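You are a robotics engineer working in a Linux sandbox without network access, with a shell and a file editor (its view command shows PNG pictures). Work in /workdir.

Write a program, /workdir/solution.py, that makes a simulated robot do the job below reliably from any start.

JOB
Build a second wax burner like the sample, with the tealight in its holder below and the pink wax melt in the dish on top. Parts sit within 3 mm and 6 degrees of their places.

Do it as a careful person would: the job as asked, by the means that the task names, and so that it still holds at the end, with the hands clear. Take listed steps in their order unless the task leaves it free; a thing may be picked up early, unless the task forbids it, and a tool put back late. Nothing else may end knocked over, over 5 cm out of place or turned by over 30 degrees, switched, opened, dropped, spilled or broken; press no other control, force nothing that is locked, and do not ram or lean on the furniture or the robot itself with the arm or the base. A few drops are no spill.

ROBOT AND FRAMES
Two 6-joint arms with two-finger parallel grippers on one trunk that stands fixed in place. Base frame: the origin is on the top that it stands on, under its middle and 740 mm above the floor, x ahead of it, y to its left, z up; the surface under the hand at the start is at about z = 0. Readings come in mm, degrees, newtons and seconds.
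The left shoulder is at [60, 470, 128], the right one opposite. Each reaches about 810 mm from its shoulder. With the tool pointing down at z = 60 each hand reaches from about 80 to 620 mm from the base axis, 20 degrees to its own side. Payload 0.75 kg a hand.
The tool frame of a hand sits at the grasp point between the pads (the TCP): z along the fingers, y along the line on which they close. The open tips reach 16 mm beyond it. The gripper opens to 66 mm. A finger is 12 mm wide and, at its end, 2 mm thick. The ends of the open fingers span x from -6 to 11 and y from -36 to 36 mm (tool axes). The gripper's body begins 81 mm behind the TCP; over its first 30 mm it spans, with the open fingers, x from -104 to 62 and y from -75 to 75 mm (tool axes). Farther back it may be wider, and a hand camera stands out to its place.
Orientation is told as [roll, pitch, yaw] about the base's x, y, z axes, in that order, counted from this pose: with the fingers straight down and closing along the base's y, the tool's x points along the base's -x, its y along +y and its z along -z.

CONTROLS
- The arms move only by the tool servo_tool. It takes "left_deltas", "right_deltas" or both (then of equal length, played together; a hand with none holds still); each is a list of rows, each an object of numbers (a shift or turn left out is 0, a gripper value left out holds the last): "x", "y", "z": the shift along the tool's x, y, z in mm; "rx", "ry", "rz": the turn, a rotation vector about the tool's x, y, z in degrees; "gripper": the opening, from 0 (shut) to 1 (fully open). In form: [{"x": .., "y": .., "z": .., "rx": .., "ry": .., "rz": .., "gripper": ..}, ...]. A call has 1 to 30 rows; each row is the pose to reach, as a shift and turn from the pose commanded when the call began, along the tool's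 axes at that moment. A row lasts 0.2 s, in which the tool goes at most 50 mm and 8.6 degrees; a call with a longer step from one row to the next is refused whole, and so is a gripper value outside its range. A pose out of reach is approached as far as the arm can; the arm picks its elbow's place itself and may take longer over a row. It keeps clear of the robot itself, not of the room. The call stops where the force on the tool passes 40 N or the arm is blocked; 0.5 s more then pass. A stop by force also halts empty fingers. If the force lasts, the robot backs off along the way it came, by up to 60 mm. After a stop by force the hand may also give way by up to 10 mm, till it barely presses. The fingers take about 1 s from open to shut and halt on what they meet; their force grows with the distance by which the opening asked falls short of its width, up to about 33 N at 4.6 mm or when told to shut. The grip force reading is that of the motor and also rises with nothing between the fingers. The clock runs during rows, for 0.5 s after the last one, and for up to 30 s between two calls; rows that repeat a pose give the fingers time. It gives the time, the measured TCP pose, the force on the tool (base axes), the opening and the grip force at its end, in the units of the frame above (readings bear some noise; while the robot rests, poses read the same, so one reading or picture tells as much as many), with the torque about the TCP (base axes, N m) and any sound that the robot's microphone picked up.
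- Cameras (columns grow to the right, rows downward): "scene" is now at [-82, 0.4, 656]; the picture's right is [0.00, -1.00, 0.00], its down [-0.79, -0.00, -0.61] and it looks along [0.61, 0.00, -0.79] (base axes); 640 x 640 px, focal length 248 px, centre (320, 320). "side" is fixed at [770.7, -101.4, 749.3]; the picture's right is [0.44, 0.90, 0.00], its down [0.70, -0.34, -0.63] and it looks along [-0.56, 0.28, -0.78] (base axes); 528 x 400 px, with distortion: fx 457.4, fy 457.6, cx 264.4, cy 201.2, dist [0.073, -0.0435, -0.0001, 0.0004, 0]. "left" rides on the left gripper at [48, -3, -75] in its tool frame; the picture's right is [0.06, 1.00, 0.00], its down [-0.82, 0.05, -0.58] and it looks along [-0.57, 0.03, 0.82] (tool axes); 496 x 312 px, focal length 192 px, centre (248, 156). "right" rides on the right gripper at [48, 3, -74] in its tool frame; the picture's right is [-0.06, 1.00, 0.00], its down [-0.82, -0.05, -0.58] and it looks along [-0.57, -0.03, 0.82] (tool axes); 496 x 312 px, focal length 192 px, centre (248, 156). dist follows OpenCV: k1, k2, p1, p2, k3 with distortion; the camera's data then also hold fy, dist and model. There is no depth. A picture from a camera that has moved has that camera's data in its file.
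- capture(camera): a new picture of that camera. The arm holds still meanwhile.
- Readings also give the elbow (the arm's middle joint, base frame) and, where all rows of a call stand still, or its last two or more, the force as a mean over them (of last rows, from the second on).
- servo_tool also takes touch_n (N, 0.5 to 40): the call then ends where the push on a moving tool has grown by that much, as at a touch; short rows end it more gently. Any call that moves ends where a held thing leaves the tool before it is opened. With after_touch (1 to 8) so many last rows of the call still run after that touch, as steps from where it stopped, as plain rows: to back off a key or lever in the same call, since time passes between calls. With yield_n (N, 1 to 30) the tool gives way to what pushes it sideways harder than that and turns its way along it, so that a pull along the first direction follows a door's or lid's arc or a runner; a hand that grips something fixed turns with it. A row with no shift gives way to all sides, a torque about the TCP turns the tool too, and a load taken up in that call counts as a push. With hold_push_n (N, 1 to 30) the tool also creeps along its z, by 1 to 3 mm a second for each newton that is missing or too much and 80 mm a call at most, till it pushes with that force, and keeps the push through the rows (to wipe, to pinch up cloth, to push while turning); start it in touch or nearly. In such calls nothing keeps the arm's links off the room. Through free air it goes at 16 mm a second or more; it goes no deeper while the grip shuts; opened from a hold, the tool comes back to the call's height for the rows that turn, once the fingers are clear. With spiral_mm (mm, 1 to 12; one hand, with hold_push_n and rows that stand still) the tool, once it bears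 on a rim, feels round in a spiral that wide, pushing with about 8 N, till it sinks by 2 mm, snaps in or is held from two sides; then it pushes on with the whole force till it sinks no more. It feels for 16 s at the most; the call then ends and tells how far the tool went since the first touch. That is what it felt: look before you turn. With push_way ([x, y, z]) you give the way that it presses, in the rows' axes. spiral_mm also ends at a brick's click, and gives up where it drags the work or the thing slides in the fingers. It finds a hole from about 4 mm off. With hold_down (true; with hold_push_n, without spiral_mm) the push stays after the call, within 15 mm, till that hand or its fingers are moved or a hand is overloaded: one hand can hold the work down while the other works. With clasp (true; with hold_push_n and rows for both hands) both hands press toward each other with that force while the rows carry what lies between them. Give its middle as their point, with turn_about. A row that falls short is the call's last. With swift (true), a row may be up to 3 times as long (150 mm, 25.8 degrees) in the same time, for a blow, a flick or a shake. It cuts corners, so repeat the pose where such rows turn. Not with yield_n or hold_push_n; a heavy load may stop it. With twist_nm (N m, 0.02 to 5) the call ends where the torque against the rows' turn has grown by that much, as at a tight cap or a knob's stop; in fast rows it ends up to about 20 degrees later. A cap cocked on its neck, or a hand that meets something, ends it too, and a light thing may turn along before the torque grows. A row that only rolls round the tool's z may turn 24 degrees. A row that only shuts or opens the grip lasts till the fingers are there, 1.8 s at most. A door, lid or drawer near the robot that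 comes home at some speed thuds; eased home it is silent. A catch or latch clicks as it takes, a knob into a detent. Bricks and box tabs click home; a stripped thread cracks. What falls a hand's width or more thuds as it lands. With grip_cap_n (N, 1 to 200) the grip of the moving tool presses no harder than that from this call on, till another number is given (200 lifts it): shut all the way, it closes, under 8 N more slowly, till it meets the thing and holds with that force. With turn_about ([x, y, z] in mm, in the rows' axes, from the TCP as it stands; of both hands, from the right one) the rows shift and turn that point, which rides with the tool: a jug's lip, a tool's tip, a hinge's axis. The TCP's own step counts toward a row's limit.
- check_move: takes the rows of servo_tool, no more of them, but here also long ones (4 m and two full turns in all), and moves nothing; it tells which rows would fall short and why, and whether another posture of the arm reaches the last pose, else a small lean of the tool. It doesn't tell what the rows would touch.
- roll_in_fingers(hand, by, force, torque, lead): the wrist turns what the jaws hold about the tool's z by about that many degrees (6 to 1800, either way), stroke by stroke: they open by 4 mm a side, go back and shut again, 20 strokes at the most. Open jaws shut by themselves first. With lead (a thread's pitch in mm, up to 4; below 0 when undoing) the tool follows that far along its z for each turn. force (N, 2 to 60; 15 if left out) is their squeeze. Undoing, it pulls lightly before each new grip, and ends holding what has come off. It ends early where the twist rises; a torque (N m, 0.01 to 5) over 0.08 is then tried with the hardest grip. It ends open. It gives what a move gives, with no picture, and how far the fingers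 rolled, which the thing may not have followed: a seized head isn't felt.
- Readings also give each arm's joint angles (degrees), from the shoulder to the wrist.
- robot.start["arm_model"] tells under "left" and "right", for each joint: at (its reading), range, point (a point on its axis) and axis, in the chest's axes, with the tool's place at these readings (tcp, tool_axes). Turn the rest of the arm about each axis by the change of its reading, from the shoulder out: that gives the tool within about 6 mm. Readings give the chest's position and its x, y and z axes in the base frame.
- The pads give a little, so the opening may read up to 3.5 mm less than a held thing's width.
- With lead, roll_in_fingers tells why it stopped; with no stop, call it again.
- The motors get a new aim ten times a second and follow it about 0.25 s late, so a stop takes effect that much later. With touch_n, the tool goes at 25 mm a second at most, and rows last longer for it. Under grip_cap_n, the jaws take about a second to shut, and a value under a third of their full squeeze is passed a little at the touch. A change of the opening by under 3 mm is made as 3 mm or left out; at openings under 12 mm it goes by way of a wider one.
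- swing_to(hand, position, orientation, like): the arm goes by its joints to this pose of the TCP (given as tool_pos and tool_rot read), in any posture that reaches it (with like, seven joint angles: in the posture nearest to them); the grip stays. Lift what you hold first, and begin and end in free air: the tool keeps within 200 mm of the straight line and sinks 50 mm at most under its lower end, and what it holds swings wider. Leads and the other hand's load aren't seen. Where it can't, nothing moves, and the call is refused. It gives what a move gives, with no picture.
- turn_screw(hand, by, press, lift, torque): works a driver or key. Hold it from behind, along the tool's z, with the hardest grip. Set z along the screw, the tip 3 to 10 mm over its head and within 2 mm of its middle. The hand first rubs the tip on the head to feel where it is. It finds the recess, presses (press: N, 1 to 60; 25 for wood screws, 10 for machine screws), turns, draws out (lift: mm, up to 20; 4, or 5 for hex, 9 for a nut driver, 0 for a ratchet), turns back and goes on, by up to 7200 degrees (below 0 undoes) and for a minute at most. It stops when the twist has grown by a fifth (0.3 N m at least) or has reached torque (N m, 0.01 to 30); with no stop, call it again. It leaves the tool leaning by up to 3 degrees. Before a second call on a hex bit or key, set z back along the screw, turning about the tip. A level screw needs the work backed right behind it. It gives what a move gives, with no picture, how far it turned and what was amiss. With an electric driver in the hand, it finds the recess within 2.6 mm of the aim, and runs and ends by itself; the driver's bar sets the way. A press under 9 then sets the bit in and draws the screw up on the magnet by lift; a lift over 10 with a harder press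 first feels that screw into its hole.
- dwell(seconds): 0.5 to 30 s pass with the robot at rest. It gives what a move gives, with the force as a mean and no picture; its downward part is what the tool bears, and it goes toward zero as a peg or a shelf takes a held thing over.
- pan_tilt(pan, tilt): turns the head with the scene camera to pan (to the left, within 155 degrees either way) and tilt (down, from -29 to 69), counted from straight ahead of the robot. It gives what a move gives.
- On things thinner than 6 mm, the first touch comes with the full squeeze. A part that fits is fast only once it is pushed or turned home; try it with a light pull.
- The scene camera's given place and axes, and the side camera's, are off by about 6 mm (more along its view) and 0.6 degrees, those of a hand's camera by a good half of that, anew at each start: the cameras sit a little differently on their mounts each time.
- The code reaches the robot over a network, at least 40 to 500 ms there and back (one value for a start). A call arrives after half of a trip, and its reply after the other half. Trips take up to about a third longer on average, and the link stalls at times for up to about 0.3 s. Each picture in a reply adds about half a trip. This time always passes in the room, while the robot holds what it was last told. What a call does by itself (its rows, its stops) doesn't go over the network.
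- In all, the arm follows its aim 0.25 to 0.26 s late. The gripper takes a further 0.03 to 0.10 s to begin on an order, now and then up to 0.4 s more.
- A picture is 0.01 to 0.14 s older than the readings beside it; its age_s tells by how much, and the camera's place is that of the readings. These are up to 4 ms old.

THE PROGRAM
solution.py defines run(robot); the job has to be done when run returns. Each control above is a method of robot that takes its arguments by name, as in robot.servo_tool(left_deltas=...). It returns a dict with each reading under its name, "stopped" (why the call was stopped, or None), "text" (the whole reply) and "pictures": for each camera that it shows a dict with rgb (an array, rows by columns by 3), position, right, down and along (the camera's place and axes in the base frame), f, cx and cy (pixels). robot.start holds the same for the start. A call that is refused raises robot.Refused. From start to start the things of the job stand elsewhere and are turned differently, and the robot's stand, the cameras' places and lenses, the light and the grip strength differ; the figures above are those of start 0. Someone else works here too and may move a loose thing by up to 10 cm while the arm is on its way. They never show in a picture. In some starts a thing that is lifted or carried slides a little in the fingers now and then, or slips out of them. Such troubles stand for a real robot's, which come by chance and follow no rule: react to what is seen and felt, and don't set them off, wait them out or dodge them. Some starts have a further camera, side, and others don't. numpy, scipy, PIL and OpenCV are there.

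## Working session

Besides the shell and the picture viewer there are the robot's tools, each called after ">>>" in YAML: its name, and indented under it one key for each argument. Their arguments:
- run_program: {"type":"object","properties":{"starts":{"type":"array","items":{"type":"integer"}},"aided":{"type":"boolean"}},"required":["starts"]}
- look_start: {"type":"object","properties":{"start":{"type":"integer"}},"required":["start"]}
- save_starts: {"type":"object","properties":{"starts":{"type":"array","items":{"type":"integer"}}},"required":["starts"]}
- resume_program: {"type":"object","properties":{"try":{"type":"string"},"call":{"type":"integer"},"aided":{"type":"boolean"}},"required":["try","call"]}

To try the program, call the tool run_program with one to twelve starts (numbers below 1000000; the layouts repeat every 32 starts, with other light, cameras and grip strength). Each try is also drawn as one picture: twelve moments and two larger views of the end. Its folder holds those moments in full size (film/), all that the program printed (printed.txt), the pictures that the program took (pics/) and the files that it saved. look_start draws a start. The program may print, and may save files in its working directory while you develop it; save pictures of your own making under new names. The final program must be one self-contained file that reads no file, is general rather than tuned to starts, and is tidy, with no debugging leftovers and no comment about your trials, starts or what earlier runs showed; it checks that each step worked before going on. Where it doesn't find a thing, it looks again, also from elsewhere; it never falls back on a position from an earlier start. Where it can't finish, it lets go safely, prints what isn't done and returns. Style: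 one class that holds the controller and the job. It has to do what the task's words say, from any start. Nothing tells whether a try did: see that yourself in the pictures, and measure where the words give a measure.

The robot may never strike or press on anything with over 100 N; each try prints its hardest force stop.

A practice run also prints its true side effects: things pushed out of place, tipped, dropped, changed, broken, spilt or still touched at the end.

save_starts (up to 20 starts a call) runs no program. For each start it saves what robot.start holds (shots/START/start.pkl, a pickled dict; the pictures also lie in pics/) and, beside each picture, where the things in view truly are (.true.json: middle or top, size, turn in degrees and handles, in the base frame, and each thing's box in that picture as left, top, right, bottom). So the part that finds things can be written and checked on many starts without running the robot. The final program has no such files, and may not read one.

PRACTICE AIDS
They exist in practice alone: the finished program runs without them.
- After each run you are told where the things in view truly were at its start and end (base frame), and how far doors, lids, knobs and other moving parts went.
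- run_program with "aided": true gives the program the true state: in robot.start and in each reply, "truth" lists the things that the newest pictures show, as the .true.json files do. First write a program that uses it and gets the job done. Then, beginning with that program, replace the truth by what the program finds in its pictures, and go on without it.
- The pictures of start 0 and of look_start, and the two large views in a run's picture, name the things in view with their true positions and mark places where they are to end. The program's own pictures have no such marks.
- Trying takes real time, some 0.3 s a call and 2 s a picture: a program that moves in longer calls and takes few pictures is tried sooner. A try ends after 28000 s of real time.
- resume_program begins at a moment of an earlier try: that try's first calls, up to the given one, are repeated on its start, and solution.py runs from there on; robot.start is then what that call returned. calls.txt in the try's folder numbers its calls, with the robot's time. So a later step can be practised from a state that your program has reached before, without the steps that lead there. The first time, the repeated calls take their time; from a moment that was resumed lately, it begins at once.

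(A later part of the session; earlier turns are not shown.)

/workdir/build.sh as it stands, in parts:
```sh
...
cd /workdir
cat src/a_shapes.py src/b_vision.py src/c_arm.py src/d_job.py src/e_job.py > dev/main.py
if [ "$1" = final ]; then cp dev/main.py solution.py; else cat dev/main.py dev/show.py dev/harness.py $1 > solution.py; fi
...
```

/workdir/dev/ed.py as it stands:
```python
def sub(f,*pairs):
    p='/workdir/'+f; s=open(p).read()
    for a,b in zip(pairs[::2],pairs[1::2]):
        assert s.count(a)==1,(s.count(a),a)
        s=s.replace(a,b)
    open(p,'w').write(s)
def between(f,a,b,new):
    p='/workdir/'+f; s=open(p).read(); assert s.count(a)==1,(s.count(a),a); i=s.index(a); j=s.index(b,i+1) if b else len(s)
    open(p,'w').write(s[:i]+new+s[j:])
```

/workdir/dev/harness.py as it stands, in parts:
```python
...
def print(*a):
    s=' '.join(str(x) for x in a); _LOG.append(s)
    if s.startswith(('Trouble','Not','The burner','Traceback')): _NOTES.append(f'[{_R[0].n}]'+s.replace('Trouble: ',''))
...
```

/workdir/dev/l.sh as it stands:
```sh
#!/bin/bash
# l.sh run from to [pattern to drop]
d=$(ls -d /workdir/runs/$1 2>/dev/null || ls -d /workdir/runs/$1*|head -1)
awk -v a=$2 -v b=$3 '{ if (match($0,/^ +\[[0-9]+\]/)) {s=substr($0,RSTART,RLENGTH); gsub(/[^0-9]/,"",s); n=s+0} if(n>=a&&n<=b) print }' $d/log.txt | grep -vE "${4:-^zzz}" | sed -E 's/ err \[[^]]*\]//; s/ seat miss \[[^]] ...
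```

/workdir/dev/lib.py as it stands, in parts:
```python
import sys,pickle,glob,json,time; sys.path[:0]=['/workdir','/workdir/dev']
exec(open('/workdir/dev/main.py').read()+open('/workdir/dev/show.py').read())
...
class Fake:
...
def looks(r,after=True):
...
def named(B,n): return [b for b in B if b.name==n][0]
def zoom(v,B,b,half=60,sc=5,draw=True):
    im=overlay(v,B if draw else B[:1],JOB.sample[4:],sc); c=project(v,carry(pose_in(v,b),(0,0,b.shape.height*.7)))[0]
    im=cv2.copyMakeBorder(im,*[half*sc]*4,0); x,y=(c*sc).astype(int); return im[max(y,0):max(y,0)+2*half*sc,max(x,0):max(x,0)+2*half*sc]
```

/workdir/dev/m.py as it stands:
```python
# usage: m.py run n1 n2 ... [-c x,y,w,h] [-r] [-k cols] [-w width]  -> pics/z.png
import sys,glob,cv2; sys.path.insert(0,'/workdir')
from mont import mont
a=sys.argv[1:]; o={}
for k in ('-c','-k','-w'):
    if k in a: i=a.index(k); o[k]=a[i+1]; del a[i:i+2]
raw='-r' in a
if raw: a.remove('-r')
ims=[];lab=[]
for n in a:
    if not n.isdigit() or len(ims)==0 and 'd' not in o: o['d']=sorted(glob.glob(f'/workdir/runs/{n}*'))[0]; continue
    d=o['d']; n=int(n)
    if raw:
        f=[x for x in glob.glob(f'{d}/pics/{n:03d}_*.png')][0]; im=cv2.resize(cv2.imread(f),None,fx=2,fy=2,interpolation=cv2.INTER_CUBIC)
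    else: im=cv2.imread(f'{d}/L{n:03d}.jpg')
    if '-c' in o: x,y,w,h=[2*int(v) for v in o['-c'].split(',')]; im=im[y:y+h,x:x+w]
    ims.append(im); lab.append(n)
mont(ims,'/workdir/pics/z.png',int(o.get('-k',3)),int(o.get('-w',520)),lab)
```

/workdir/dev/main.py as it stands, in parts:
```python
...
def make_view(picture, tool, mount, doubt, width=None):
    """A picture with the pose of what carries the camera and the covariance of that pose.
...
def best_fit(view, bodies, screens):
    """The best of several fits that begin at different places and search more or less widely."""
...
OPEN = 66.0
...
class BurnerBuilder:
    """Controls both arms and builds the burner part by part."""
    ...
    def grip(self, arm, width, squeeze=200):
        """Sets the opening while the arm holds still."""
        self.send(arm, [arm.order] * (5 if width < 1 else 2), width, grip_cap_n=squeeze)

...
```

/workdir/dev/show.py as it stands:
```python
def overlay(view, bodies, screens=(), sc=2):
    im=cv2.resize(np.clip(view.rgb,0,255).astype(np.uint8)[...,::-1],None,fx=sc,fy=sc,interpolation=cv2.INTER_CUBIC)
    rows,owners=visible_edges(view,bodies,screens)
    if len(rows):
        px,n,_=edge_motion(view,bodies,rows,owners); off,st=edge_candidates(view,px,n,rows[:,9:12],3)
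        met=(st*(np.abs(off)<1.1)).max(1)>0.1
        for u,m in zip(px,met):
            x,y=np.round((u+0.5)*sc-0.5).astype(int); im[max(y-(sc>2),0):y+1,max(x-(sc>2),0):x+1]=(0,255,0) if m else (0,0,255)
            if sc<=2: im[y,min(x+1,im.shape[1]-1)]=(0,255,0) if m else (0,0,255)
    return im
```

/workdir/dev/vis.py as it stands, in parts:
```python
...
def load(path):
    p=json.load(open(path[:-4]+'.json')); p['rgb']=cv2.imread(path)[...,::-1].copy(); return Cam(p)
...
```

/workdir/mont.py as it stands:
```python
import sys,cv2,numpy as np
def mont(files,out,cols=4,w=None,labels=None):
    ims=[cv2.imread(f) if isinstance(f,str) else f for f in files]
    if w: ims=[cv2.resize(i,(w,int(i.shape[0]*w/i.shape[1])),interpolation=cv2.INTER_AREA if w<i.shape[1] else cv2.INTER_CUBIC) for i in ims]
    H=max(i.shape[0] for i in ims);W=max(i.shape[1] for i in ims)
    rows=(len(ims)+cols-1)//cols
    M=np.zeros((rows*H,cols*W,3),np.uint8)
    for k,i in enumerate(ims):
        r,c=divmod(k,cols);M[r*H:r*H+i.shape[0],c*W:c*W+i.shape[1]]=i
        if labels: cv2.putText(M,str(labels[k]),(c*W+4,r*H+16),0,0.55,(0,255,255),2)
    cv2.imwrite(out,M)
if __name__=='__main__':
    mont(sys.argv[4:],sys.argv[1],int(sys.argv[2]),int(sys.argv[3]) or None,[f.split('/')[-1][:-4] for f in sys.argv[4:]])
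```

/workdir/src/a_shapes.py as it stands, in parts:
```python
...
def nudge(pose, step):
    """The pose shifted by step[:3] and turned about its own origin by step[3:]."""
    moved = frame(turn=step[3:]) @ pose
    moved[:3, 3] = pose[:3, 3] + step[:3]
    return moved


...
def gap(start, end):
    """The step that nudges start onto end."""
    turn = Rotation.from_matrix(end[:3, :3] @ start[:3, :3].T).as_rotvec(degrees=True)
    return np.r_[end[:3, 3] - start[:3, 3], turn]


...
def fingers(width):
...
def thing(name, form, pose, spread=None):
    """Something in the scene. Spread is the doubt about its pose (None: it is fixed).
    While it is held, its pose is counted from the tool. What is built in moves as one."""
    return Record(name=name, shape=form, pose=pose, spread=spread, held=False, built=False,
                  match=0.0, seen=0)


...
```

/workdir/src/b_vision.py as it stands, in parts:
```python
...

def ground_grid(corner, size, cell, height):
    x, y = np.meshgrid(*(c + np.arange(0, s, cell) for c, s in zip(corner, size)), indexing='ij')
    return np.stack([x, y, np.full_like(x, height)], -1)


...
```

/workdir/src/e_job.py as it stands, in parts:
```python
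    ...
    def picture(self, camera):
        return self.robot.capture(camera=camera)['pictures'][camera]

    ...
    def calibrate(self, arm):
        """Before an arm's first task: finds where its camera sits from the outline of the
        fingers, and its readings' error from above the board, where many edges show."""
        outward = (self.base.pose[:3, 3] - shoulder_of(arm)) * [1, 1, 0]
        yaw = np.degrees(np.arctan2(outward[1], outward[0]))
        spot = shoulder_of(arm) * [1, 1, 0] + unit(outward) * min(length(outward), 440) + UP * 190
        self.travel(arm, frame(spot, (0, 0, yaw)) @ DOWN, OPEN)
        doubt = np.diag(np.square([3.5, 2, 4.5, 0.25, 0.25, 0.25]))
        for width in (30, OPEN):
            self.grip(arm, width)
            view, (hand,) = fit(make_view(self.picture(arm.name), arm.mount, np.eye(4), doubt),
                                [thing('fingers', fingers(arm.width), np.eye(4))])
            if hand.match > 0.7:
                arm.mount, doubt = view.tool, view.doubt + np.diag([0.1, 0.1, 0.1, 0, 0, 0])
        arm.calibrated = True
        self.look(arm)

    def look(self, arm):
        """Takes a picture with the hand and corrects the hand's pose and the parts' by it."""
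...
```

View /workdir/pics/z.png

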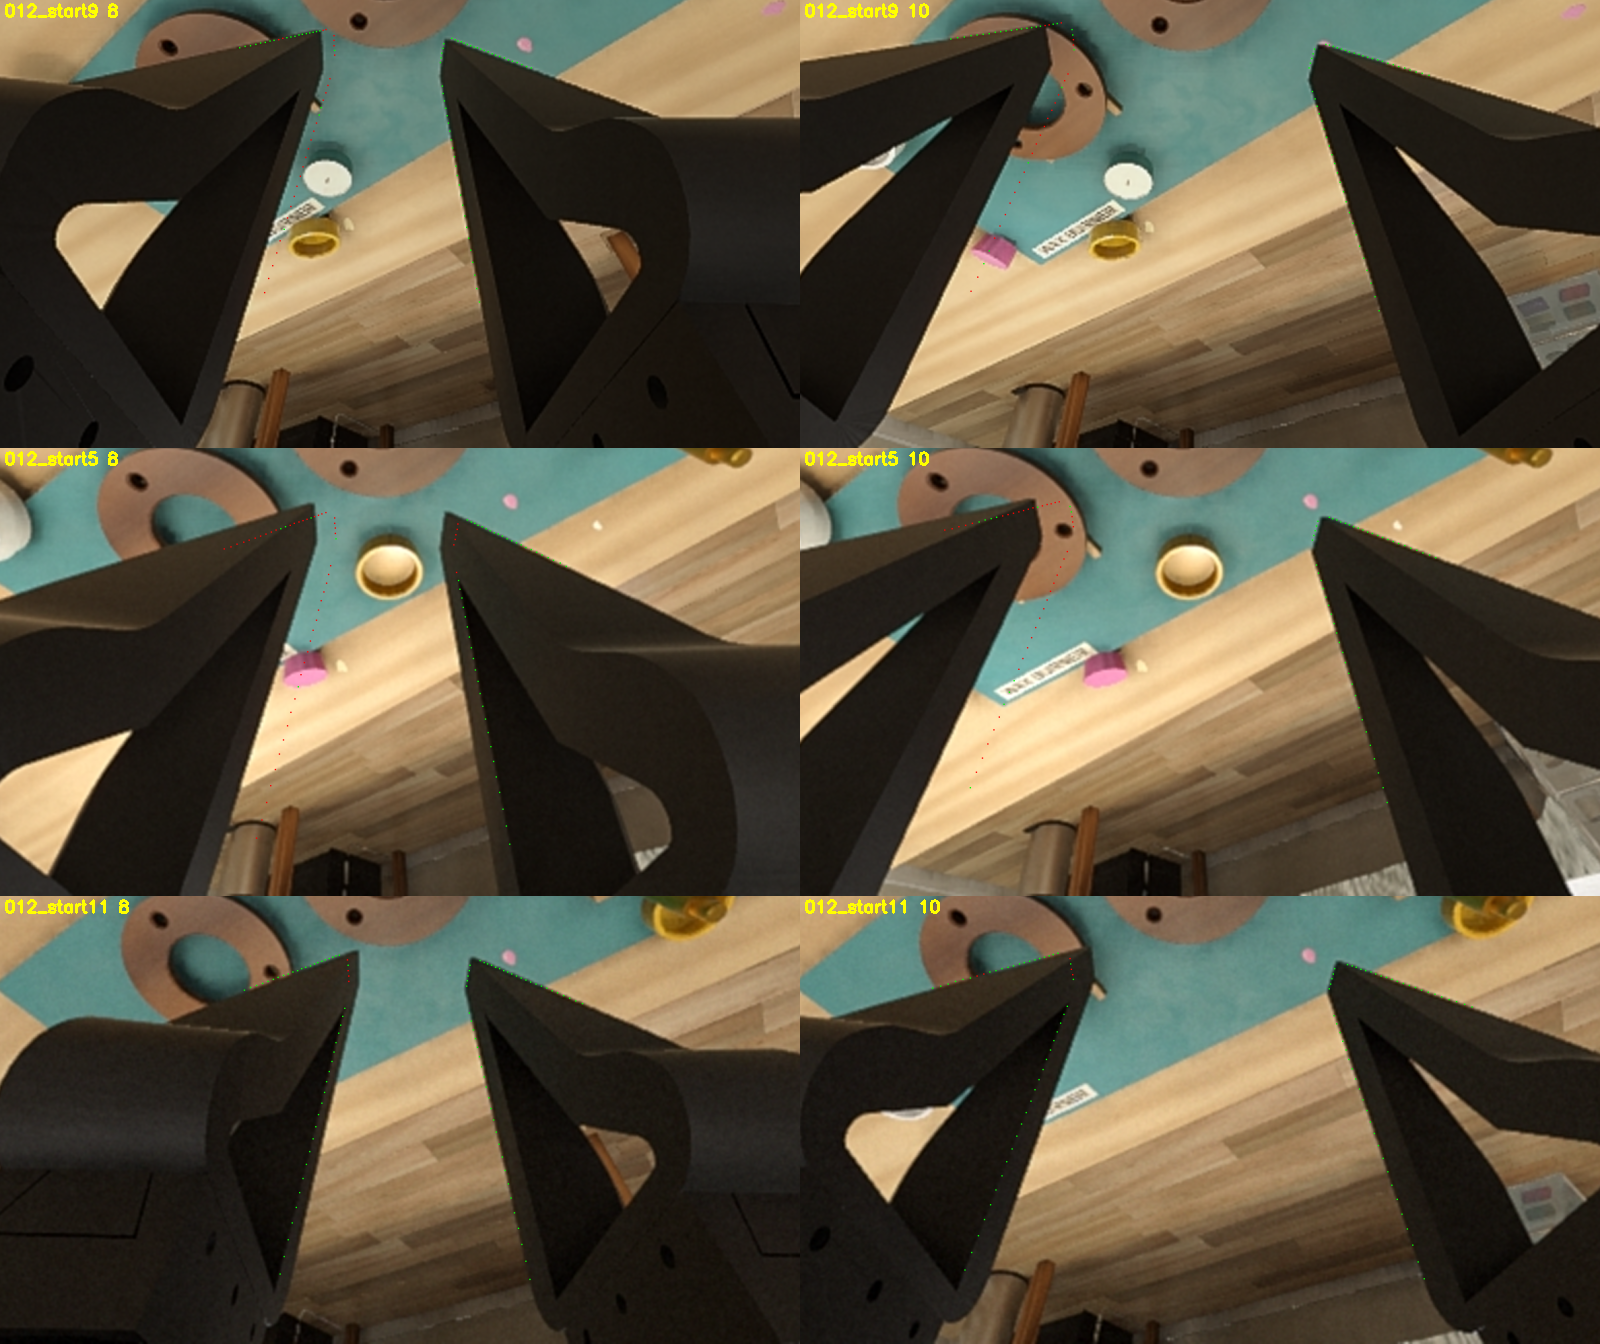

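```bash
cd /workdir && cat > dev/f1.py <<'EOF'
from lib import *
from itertools import product
D=np.diag(np.square([3.5, 3, 4.5, 0.3, 0.3, 0.3]))
def cal(pic,m,w,doubt,floor=50):
    v=make_view(pic,m,np.eye(4),doubt); v.rgb=np.maximum(v.rgb,floor)
    v,(h,)=best_fit(v,[thing('f',fingers(w),np.eye(4))],[]); return v,h
def one(s):
    st=pickle.load(open(f'/workdir/shots/{s}/start.pkl','rb')); b=BurnerBuilder(Fake(st)); o=[]
    for a in b.arms:
        v,h=cal(st['pictures'][a.name],a.mount,a.width,D); o.append((s,a.name,a.width,gap(a.mount,v.tool),h.match,v.tool[:3,3]))
    return o
if __name__=='__main__':
    from multiprocessing import Pool
    R=sum(Pool(2).map(one,range(32)),[])
    G=np.array([r[3] for r in R]); M=np.array([r[4] for r in R]); print(np.sort(M)); print('mean',G[M>.9].mean(0),'sd',G[M>.9].std(0),'max',np.abs(G[M>.9]).max(0))
    for r in R:
        if r[4]<.95 or r[0] in(5,9,11): print(*r)
EOF
OMP_NUM_THREADS=1 python3 dev/f1.py
```

```text
[0.87 0.89 0.9  0.91 0.91 0.93 0.93 0.94 0.94 0.94 0.95 0.95 0.96 0.96 0.96 0.96 0.97 0.97 0.97 0.97 0.97 0.97 0.97 0.98 0.98 0.98 0.98 0.98 0.98 0.99 0.99 0.99 0.99 0.99 0.99 0.99 0.99 0.99 0.99 1.   1.   1.   1.
 1.   1.   1.   1.   1.   1.   1.   1.   1.   1.   1.   1.   1.   1.   1.   1.   1.   1.   1.   1.   1.  ]
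mean [ 0.11 -0.15 -0.27 -0.02 -0.06  0.03] sd [2.96 2.11 3.64 0.2  0.16 0.25] max [6.04 5.41 9.44 0.56 0.4  0.55]
5 left 65.9 [-0.14  4.85  7.4  -0.17 -0.09 -0.39] 0.99 [ 46.56   1.81 -66.91]
5 right 65.9 [ 0.91 -1.34  0.64  0.22 -0.14 -0.22] 0.94 [ 49.57   2.29 -74.36]
6 left 65.9 [ 0.19 -3.91  2.76  0.24  0.01  0.11] 0.93 [ 47.66  -5.93 -71.94]
8 left 66.0 [-1.19 -4.37 -0.94 -0.28 -0.02 -0.55] 0.94 [ 45.75  -7.07 -75.43]
9 left 66.0 [-4.26  3.05 -0.85 -0.19  0.03 -0.48] 0.91 [ 43.37   1.4  -74.92]
9 right 66.0 [ 3.19 -1.32 -5.15 -0.02 -0.17  0.21] 1.0 [ 51.85   1.29 -80.06]
11 left 66.0 [ 5.41 -5.18 -6.62 -0.09 -0.24 -0.26] 0.97 [ 52.29  -7.21 -81.1 ]
11 right 66.0 [-2.5   0.65  1.04  0.2   0.12  0.13] 1.0 [ 46.26   4.19 -73.84]
13 right 66.0 [-0.8   0.16  3.09  0.06  0.04  0.33] 0.94 [ 47.87   3.03 -71.5 ]
14 left 66.0 [-1.2   1.42 -3.28 -0.05  0.1  -0.27] 0.87 [ 47.9   -1.4  -77.93]
15 left 65.9 [-0.87  2.64  3.8  -0.08 -0.2  -0.02] 0.91 [ 47.33   0.62 -70.81]
18 left 65.9 [-4.49 -1.04  7.53 -0.09 -0.21 -0.39] 0.9 [ 44.25  -4.26 -66.95]
26 left 66.1 [ 0.51 -1.86 -1.03 -0.31  0.01  0.14] 0.93 [ 47.44  -4.03 -75.42]
29 left 66.0 [ 0.38  0.83  3.4  -0.29 -0.08 -0.1 ] 0.89 [ 47.45  -2.72 -71.26]
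```

```bash
cd /workdir && python3 - <<'EOF'
import sys; sys.path.insert(0,'/workdir/dev')
from ed import *
between('src/e_job.py',"        doubt = np.diag(np.square([3.5, 2, 4.5","        self.look(arm)\n\n    def look","""        steps = [mount_error(self.robot.start['pictures'][arm.name], arm.mount,
                             self.robot.start[arm.name + '_width'])]
        for width in (40, OPEN):
            self.grip(arm, width)
            steps.append(mount_error(self.picture(arm.name), arm.mount, arm.width))
        arm.mount, arm.calibrated = nudge(arm.mount, np.median(steps, 0)), True
""")
sub('src/b_vision.py',"def ground_grid(",'''def mount_error(picture, mount, width):
    """How far a hand's camera sits from its given place, by the outline of the fingers."""
    view = make_view(picture, mount, np.eye(4), np.diag(np.square([3.5, 3, 4.5, 0.3, 0.3, 0.3])))
    view.rgb = np.maximum(view.rgb, 50)
    return gap(mount, best_fit(view, [thing('fingers', fingers(width), np.eye(4))], [])[0].tool)


def ground_grid(''')
EOF
grep -n "^==" runs/012_start2/log.txt | head -14 | tr '\n' ';'; echo; dev/l.sh 012_start2 78 108 "settle|grip 66"
```

```text
10:== holder sight 5 11.9;11:== calibrate left 5;23:== holder pick 13 26.2;39:== holder put 24 42.6;58:== tealight sight 37 62.4;65:== calibrate right 39;74:== tealight pick 46 84.9;89:== tealight put 56 104.9;138:== leg 1 pick 90 154.8;155:== leg 1 put 104 187.0;173:== leg 1 pick 115 207.3;187:== leg 1 put 124 221.4;209:== leg 2 pick 138 241.5;226:== leg 2 put 150 260.9;
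 [78] put n=4 miss [1.7 -1.7 6. -0.4 -1. -0.2] F [0.9 1. 4.2] w 36.8
 [79] look right check_load tool [2.3 37.5 66.2] w 36.8 corr [0.2 0.1 0.5 0 -0.1 0.] hits 452/487 base:0.76/99 holder:0.95/39 tealight:0.99/79 leg 2:0.90/52 leg 3:0.97/73
 tealight held [-15.1 0.2 -17.9] ax(42.0,-0.8) at [3.3 36.8 42.8] ax(-1.1,0.5) TRUE-est [3.9 -2.9 -3.3] tilt 3 base [-1.2 0.4 -0.]
 [80] put n=2 miss [-0.5 0.4 -2.7 0.1 0.3 -0.1] F [0.1 1.1 -2.] w 36.8
 [82] look right check_load tool [0.1 38.4 66.7] w 36.8 corr [0 0.1 -0.1 0 0 -0.] hits 462/493 base:0.81/100 holder:0.92/38 tealight:1.00/80 leg 2:0.91/53 leg 3:0.98/82
 tealight held [-15.1 0.1 -17.9] ax(41.8,-0.7) at [0.7 37.9 43.3] ax(-0.4,0.1) TRUE-est [4.4 -2.9 -3.8] tilt 2 base [-1.3 0.4 -0.]
 [83] put n=4 miss [0.9 -1.5 6.5 -0.3 -0.8 -0.1] F [-1.1 -4.1 2.7] w 36.8
 [84] look right check_load tool [1.3 37.5 66.3] w 36.8 corr [0.2 -0.2 0.1 0 0 0.] hits 448/488 base:0.78/101 holder:0.92/39 tealight:0.99/80 leg 2:0.90/52 leg 3:0.89/74
 tealight held [-15.1 0.2 -17.9] ax(41.7,-0.8) at [2.1 36.9 42.9] ax(-1.0,0.4) TRUE-est [4. -3. -3.4] tilt 3 base [-1.4 0.4 -0.]
 [85] put n=2 miss [-0.3 0 -2. 0.1 0.3 -0.1] F [-1.2 -1.6 -1.9] w 36.8
 [86] grip 42 -> 41.6 force 0.0
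 [87] release n=4 miss [-0.2 0 -4.1 0.2 0.4 0.] F [0.1 0 -1.5] w 41.6
 [88] release n=4 miss [-0.3 0.1 -7.1 0.2 0.4 -0.1] F [-0.1 1.6 -0.2] w 41.6
 [90] look right judge tool [-15.2 48.2 91.8] w 65.8 corr [0.3 0.2 -0.1 -0.1 0.1 -0.] hits 571/708 base:0.81/122 holder:0.62/73 tealight:0.57/63 leg 2:0.86/92 leg 3:0.90/92
 tealight at [2.5 39.4 24.9] ax(-1.8,0.4) TRUE-est [-2.2 -1.5 8.6] tilt 34 base [-2. 0.3 -0.]
 judged tealight built
 plan leg 1 left cost 16 q [44.6 0.9 118.4 -17.1 64.4 -87.7] lean 12 spot None 0.2s
== leg 1 pick 90 154.8
 [92] park n=35 miss [0.1 2.7 1.6 -0.9 -1.7 0.1] F [0. 0.8 0.9] w 65.8
 [94] travel n=30 miss [0.4 0.3 -1.9 -0.2 -0.9 -0.] F [-0.3 -0.7 0.] w 32.9
 [95] look left pick tool [96.2 82.6 161.8] w 32.9 corr [0. 1.9 0.4 -0.5 -0.5 0.1] hits 468/474 base:1.00/69 holder:0.78/27 tealight:1.00/22 leg 1:1.00/34 leg 2:1.00/89 leg 3:1.00/35
 leg 1 at [112.1 65.2 14.] ax(-0.1,0.3) TRUE-est [0. -0.4 -0.5] tilt 0 base [-0.1 0.3 -0.]
 [97] look left pick tool [98.8 77.4 142.9] w 32.9 corr [-0.5 -1. 0.3 -0.2 0.1 -0.1] hits 478/481 base:0.98/63 holder:1.00/20 leg 1:0.99/86 leg 2:0.99/89 leg 3:1.00/29
 leg 1 at [112.1 65.3 14.] ax(-0.1,0.2) TRUE-est [0 -0.5 -0.5] tilt 0 base [0.1 0.1 -0.]
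 [101] look left pick tool [108.3 70.3 87.] w 32.9 corr [0.6 0.6 -0.4 0.2 0 0.] hits 336/348 base:1.00/36 leg 1:0.86/86 leg 2:1.00/88 leg 3:1.00/20
 leg 1 at [112.1 65.3 14.] ax(-0.0,0.0) TRUE-est [-0.1 -0.3 -0.5] tilt 0 base [0.4 -0.2 -0.]
 [102] grip 0 -> 11.9 force 27.5
 [103] pick n=7 miss [0.7 1.3 -2.1 0.4 -0.1 -0.1] F [-0.5 -0.1 -3.4] w 11.9
 [104] look left check_load tool [108.5 71.1 117.1] w 11.9 corr [-0.1 0 0.3 0 0 0.] hits 369/393 base:1.00/55 leg 1:0.69/67 leg 2:1.00/88 leg 3:1.00/36
 leg 1 held [9.1 0.5 -72.6] ax(-11.9,-0.5) at [112.7 66.8 44.2] ax(0.1,0.1) TRUE-est [0.2 0.1 -0.7] tilt 0 base [0.1 -0.2 -0.]
== leg 1 put 104 187.0
 [105] travel n=22 miss [0.4 -0.6 -1.4 0 -0.1 -0.3] F [-1.9 1.8 -1.9] w 11.9
 [106] look left check_load tool [-3.4 76.5 113.9] w 11.9 corr [0 1.2 0.3 0.3 0.3 -0.1] hits 433/470 base:0.99/84 holder:0.94/18 leg 1:0.61/67 leg 2:1.00/53 leg 3:1.00/44 ring:1.00/18
 leg 1 held [9.1 0.9 -72.8] ax(-11.9,-0.8) at [1.1 80.9 40.8] ax(-0.1,-0.1) TRUE-est [-1. -0.8 -0.3] tilt 0 base [-0.6 -0.1 -0.]
 [108] look left check_load tool [-4. 75.7 104.3] w 11.9 corr [0.1 0.2 -0.1 0.1 -0.1 0.1] hits 404/439 base:0.99/79 holder:0.94/18 leg 1:0.63/67 leg 2:1.00/46 leg 3:1.00/37 ring:1.00/17
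 leg 1 held [9.1 1. -73.2] ax(-11.7,-0.8) at [0.7 80. 30.8] ax(-0.3,-0.1) TRUE-est [-0.4 -0.9 -0.3] tilt 0 base [-0.7 -0.1 -0.]
```

```bash
cd /workdir && grep -H mount runs/01[12]_*/log.txt | sed 's/runs.//; s/.log.txt: *mount//' | paste - - - ; grep -n "^==" runs/012_start11/log.txt | head -14 | tr '\n' ';'; echo; grep -oE "^  \[[0-9]+\] look|base \[.*" runs/012_start11/log.txt | paste -s -d' ' | sed -E 's/ look//g; s/ +/ /g' | cut -c1-1500
```

```text
011_start0 left [ 47.6  -4.5 -77.3]	011_start0 right [ 46.9   3.2 -80.2]	011_start1 left [ 48.   -2.4 -73.8]
011_start1 right [ 45.8   1.9 -77.5]	011_start2 left [ 51.7  -4.  -77. ]	011_start2 right [ 49.4   2.9 -83.1]
011_start3 left [ 46.1  -4.2 -72.4]	011_start4 left [ 48.2   0.5 -70.1]	011_start4 right [ 45.3   3.4 -69.6]
011_start5 left [ 46.7  -3.  -74.3]	011_start5 right [ 49.4   2.4 -74.1]	012_start1 left [ 48.   -2.3 -73.8]
012_start1 right [ 45.8   2.  -77.5]	012_start10 left [ 44.8  -4.7 -71. ]	012_start10 right [ 45.9   2.5 -68.8]
012_start11 left [ 49.3  -2.6 -71.9]	012_start11 right [ 46.1   4.3 -73.7]	012_start12 left [ 48.9  -2.1 -68.6]
012_start12 right [ 47.6   2.5 -69.4]	012_start13 left [ 46.4  -2.2 -79.1]	012_start13 right [ 47.8   3.  -71.5]
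012_start14 right [ 47.1   2.5 -70.1]	012_start14 left [ 47.8  -1.4 -77.6]	012_start2 left [ 51.7  -4.1 -77. ]
012_start2 right [ 49.4   2.9 -83.1]	012_start5 left [ 46.7  -3.  -74.3]	012_start5 right [ 49.4   2.4 -74.1]
012_start6 left [ 44.8  -1.3 -62.4]	012_start6 right [ 45.1   3.7 -74.5]	012_start7 left [ 48.2  -0.2 -75.7]
012_start8 left [ 45.7  -7.2 -75.4]	012_start8 right [ 53.8   4.6 -80.5]	012_start9 left [ 46.1  -2.  -84.7]
012_start9 right [ 51.6   1.3 -79.7]		
10:== holder sight 5 7.2;11:== calibrate left 5;23:== holder pick 13 20.4;42:== holder put 27 38.2;60:== tealight sight 39 56.7;61:== calibrate right 39;75:== tealight pick 48 75.0;90:== tealight put 58 89.5;110:== tealight pick 71 108.3;128:== tealight put 85 135.1;196:== tealight pick 134 193.2;211:== tealight pick 143 205.0;227:== tealight pick 153 217.5;243:== tealight pick 163 229.8;
 [11] base [ 0.2 -0.1 -0. ] [13] base [ 0.2 -0.1 -0. ] [15] base [ 0.2 -0.1 -0. ] [17] base [ 0.2 -0.1 -0. ] [21] base [ 0.2 -0.1 -0. ] [27] base [ 0.2 -0.1 -0. ] [29] base [ 0. -0.1 0. ] [32] base [-0. 0. 0.] [34] base [-0.1 -0. 0. ] [39] base [-0.1 0.1 0. ] [46] base [-0.4 0.2 0. ] [48] base [-0.4 0.2 0. ] [50] base [-0.4 0.2 0. ] [53] base [-0.4 0.2 0. ] [55] base [-0.4 0.2 0. ] [58] base [-0.4 0.2 0. ] [60] base [-0.5 0.9 0. ] [64] base [-1.1 0.9 -0. ] [66] base [-1.5 1.4 -0. ] [71] base [-1.1 0.6 -0. ] [75] base [-1.1 0.6 -0. ] [78] base [-1.1 0.6 -0. ] [82] base [-1.1 0.6 -0. ] [85] base [-1.1 0.6 -0. ] [87] base [-0.1 -0. -0. ] [89] base [ 0. -0. -0.] [91] base [ 0.1 0.1 -0. ] [96] base [ 0.2 0.1 -0. ] [98] base [ 0.2 0.2 -0. ] [101] base [ 0.3 0.2 -0. ] [105] base [ 0.1 0.3 -0. ] [109] base [ 0.2 0.3 -0. ] [111] base [ 0.2 0.3 -0. ] [113] base [ 0.3 0.4 -0. ] [118] base [ 0.5 -0.7 -0. ] [120] base [ 0.4 -0.6 -0.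 ] [122] base [ 0.5 -0.5 -0. ] [126] base [ 0.5 -0.5 -0. ] [128] base [ 0.5 -0.5 -0. ] [134] base [ 0.5 -0.4 -0. ] [136] base [ 0.6 -0.3 -0. ] [138] base [ 0.6 -0.3 -0. ] [140] base [ 0.5 -0.4 -0. ] [145] base [ 0.1 0.1 -0. ] [148] base [ 0. 0.2 -0. ] [150] base [ 0.1 0.1 -0. ] [155] base [ 0.5 -0.6 -0. ] [158] base [ 0.5 -0.6 -0. ] [160] base [ 0.5 -0.5 -0. ] [165] base [ 0.5 -0.6 -0. ] [167] base [ 0.4 -0.5 -0. ] [169] base [ 0.5 -0.6 -0. ] [174] base [ 0.5 -0.2 -0. ] [176] base [ 0.4 -0.2 -0. ] [178] base [ 0.5 -0.3 -0. ] [183] base [ 0.6 0.2 -0. ] [185] bas
```

```bash
cd /workdir && dev/l.sh 012_start2 44 70 "settle|grip 66" | sed -E 's/ leg [0-9]:[0-9./]+//g'; python3 dev/m.py 012_start2 46 56 59 90 -k 2 -w 800
```

```text
 [46] look right calibrate tool [-240.6 149.9 195.4] w 66.1 corr [-3.7 -2.7 5.1 2.9 -1.1 -0.8] hits 1158/1303 base:0.91/154 holder:1.00/79 ring:0.99/161 melt:
 tealight at [-237.4 -122.9 5.2] ax(-1.4,-15.8) TRUE-est [0.7 2. -0.3] tilt 15 base [-0.4 0.3 -0.]
 mount right [49.4 2.9 -83.1]
 plan tealight right cost 54 q [48.9 45.4 62.1 -26.1 56.4 60.1] lean 42 spot None 0.8s
== tealight pick 46 84.9
 [47] travel n=16 miss [2.8 0.9 -1.3 0.4 -0.2 0.2] F [2. 2.8 -0.4] w 58.1
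 [48] look right pick tool [-238.2 -109.2 65.] w 58.1 corr [-2.7 -2.9 -1.7 0.4 0.4 -0.1] hits 195/206 tealight:0.96/84
 tealight at [-236.9 -122. 5.7] ax(0.0,-17.4) TRUE-est [-0.1 1.4 -0.7] tilt 15 base [-0.4 0.3 -0.]
 [51] look right pick tool [-236.7 -118.4 48.9] w 58.1 corr [0.1 -0.4 -0.2 0.3 0 0.] hits 181/190 tealight:0.94/84
 tealight at [-237. -121.2 5.7] ax(0.6,-17.4) TRUE-est [-0.1 0.6 -0.7] tilt 15 base [-0.4 0.3 -0.]
 [53] look right pick tool [-236.2 -124. 31.6] w 58.1 corr [0.2 0.4 -0.3 0.3 0 -0.] hits 179/187 tealight:0.96/84
 tealight at [-236.9 -120.6 5.7] ax(0.6,-17.6) TRUE-est [-0.3 0.1 -0.7] tilt 15 base [-0.4 0.3 -0.]
 [54] grip 0 -> 36.8 force 16.4
 [55] pick n=7 miss [-0.5 0.2 -4.4 0.4 0.5 -0.4] F [-0.3 -1.8 -1.1] w 36.8
 [56] look right check_load tool [-237.3 -124.3 61.8] w 36.8 corr [-0.7 -0.4 0.5 0 -0.1 0.] hits 151/157 tealight:0.97/72
 tealight held [-13.6 0.2 -21.5] ax(42.4,-0.3) at [-237.7 -120.7 36.6] ax(0.7,-18.4) TRUE-est [0.6 0.3 -1.5] tilt 15 base [-0.4 0.3 -0.]
== tealight put 56 104.9
 [57] travel n=17 miss [-0.9 -1.5 -2.4 -0.3 0.5 -0.1] F [-1.4 -2.8 -0.8] w 36.8
 [58] look right check_load tool [-1.1 39.2 78.7] w 36.8 corr [2.8 0.3 1. -0.7 -0.1 0.1] hits 458/490 base:0.85/96 holder:0.96/48 tealight:0.93/74
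 tealight held [-14.4 0.2 -19.5] ax(42.2,-1.0) at [1. 37.7 54.6] ax(-0.1,0.5) TRUE-est [3.1 -1.8 -3.1] tilt 2 base [-0.4 -0.2 -0.]
 [61] look right check_load tool [-1.2 39.5 68.9] w 36.8 corr [0.4 0.1 0 0. -0.1 -0.] hits 446/485 base:0.78/101 holder:0.95/38 tealight:0.99/77
 tealight held [-14.9 0.2 -18.6] ax(42.3,-0.9) at [0 38.4 45.2] ax(0.1,0.6) TRUE-est [4. -2.5 -3.7] tilt 2 base [-0.5 -0.3 -0.]
 [62] put n=5 miss [1.3 -0.7 6.8 -0.5 -0.5 0.1] F [-3.8 -6.9 4.9] w 36.8
 [63] look right check_load tool [0.7 39.1 66.6] w 36.8 corr [0.1 0.2 0.1 0 0. -0.] hits 435/491 base:0.65/103 holder:0.89/38 tealight:0.97/78
 tealight held [-15. 0.2 -18.3] ax(42.2,-0.9) at [1.9 38.2 43.] ax(-0.6,0.4) TRUE-est [4.2 -3.3 -3.5] tilt 3 base [-1. -0.2 -0.]
 [64] put n=2 miss [0.1 0 -0.2 0.2 0.2 -0.2] F [-1.1 -1.3 -1.8] w 36.8
 [66] look right check_load tool [0.6 38.7 69.5] w 36.8 corr [0.3 -0.5 0.6 -0.2 -0.1 0.] hits 445/490 base:0.69/100 holder:0.90/39 tealight:1.00/79
 tealight held [-15.2 0.2 -17.9] ax(42.2,-0.9) at [1.3 38. 46.] ax(-0.2,0.3) TRUE-est [4.7 -3.1 -3.5] tilt 3 base [-0.8 -0.1 -0.]
 [67] put n=5 miss [1. -0.5 7.5 -0.3 -0.8 -0.1] F [-0.4 -0.9 4.7] w 36.8
 [68] look right check_load tool [0.9 38.8 66.5] w 36.8 corr [0 0.3 -0.8 0.1 0 0.] hits 452/493 base:0.76/101 holder:0.89/38 tealight:0.99/80
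 tealight held [-15.2 0.2 -17.9] ax(42.0,-0.8) at [1.8 38.2 43.1] ax(-0.9,0.4) TRUE-est [4.4 -3.3 -3.6] tilt 3 base [-0.7 -0.2 -0.]
 [69] put n=2 miss [-0.1 0 -2.9 0.1 0.1 -0.] F [-1.4 -0.4 -2.] w 36.8[ WARN:0@0.015] global loadsave.cpp:275 findDecoder imread_('/workdir/runs/012_start2/L059.jpg'): can't open/read file: check file path/integrity
Traceback (most recent call last):
  File "/workdir/dev/m.py", line 18, in <module>
    mont(ims,'/workdir/pics/z.png',int(o.get('-k',3)),int(o.get('-w',520)),lab)
    ~~~~^^^^^^^^^^^^^^^^^^^^^^^^^^^^^^^^^^^^^^^^^^^^^^^^^^^^^^^^^^^^^^^^^^^^^^^
  File "/workdir/mont.py", line 4, in mont
    if w: ims=[cv2.resize(i,(w,int(i.shape[0]*w/i.shape[1])),interpolation=cv2.INTER_AREA if w<i.shape[1] else cv2.INTER_CUBIC) for i in ims]
                                   ^^^^^^^
AttributeError: 'NoneType' object has no attribute 'shape'
```

View /workdir/pics/z.png

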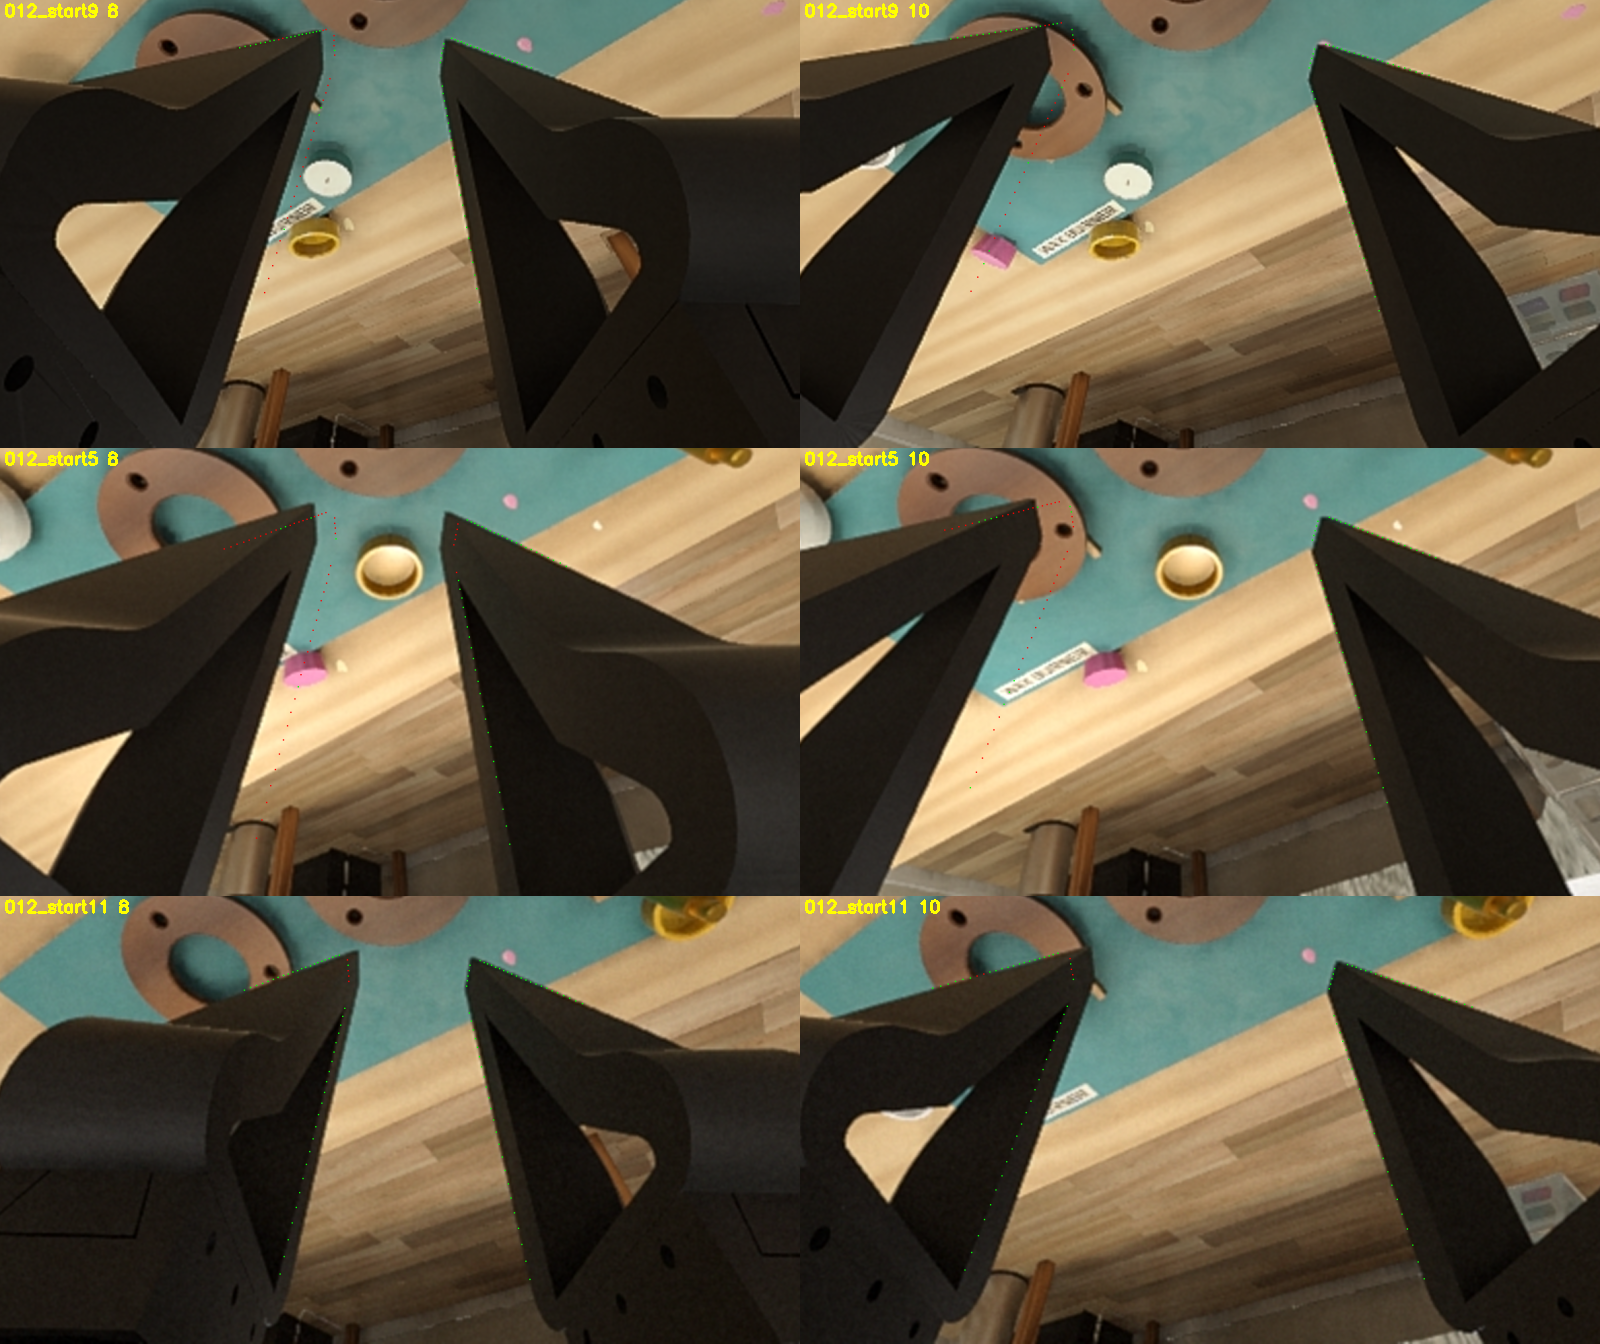

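```bash
cd /workdir && cat > dev/z1.py <<'EOF'
from lib import *
# z1.py part half scale run n n run n ...
a=sys.argv[1:]; name,half,sc=a[0],int(a[1]),int(a[2]); ims=[];lab=[]
for x in a[3:]:
    if '_' in x: L=looks(x); r=x; continue
    v,B=L[int(x)]; b=named(B,name.replace('_',' ')); ims.append(zoom(v,B,b,half,sc)); lab.append(r[4:]+' '+x)
mont(ims,'/workdir/pics/z.png',min(len(ims),max(1,1700//(2*half*sc))),None,lab)
EOF
python3 dev/z1.py tealight 55 5 012_start2 53 56 66 011_start4 49 52 62
```

```text
(no output)
```

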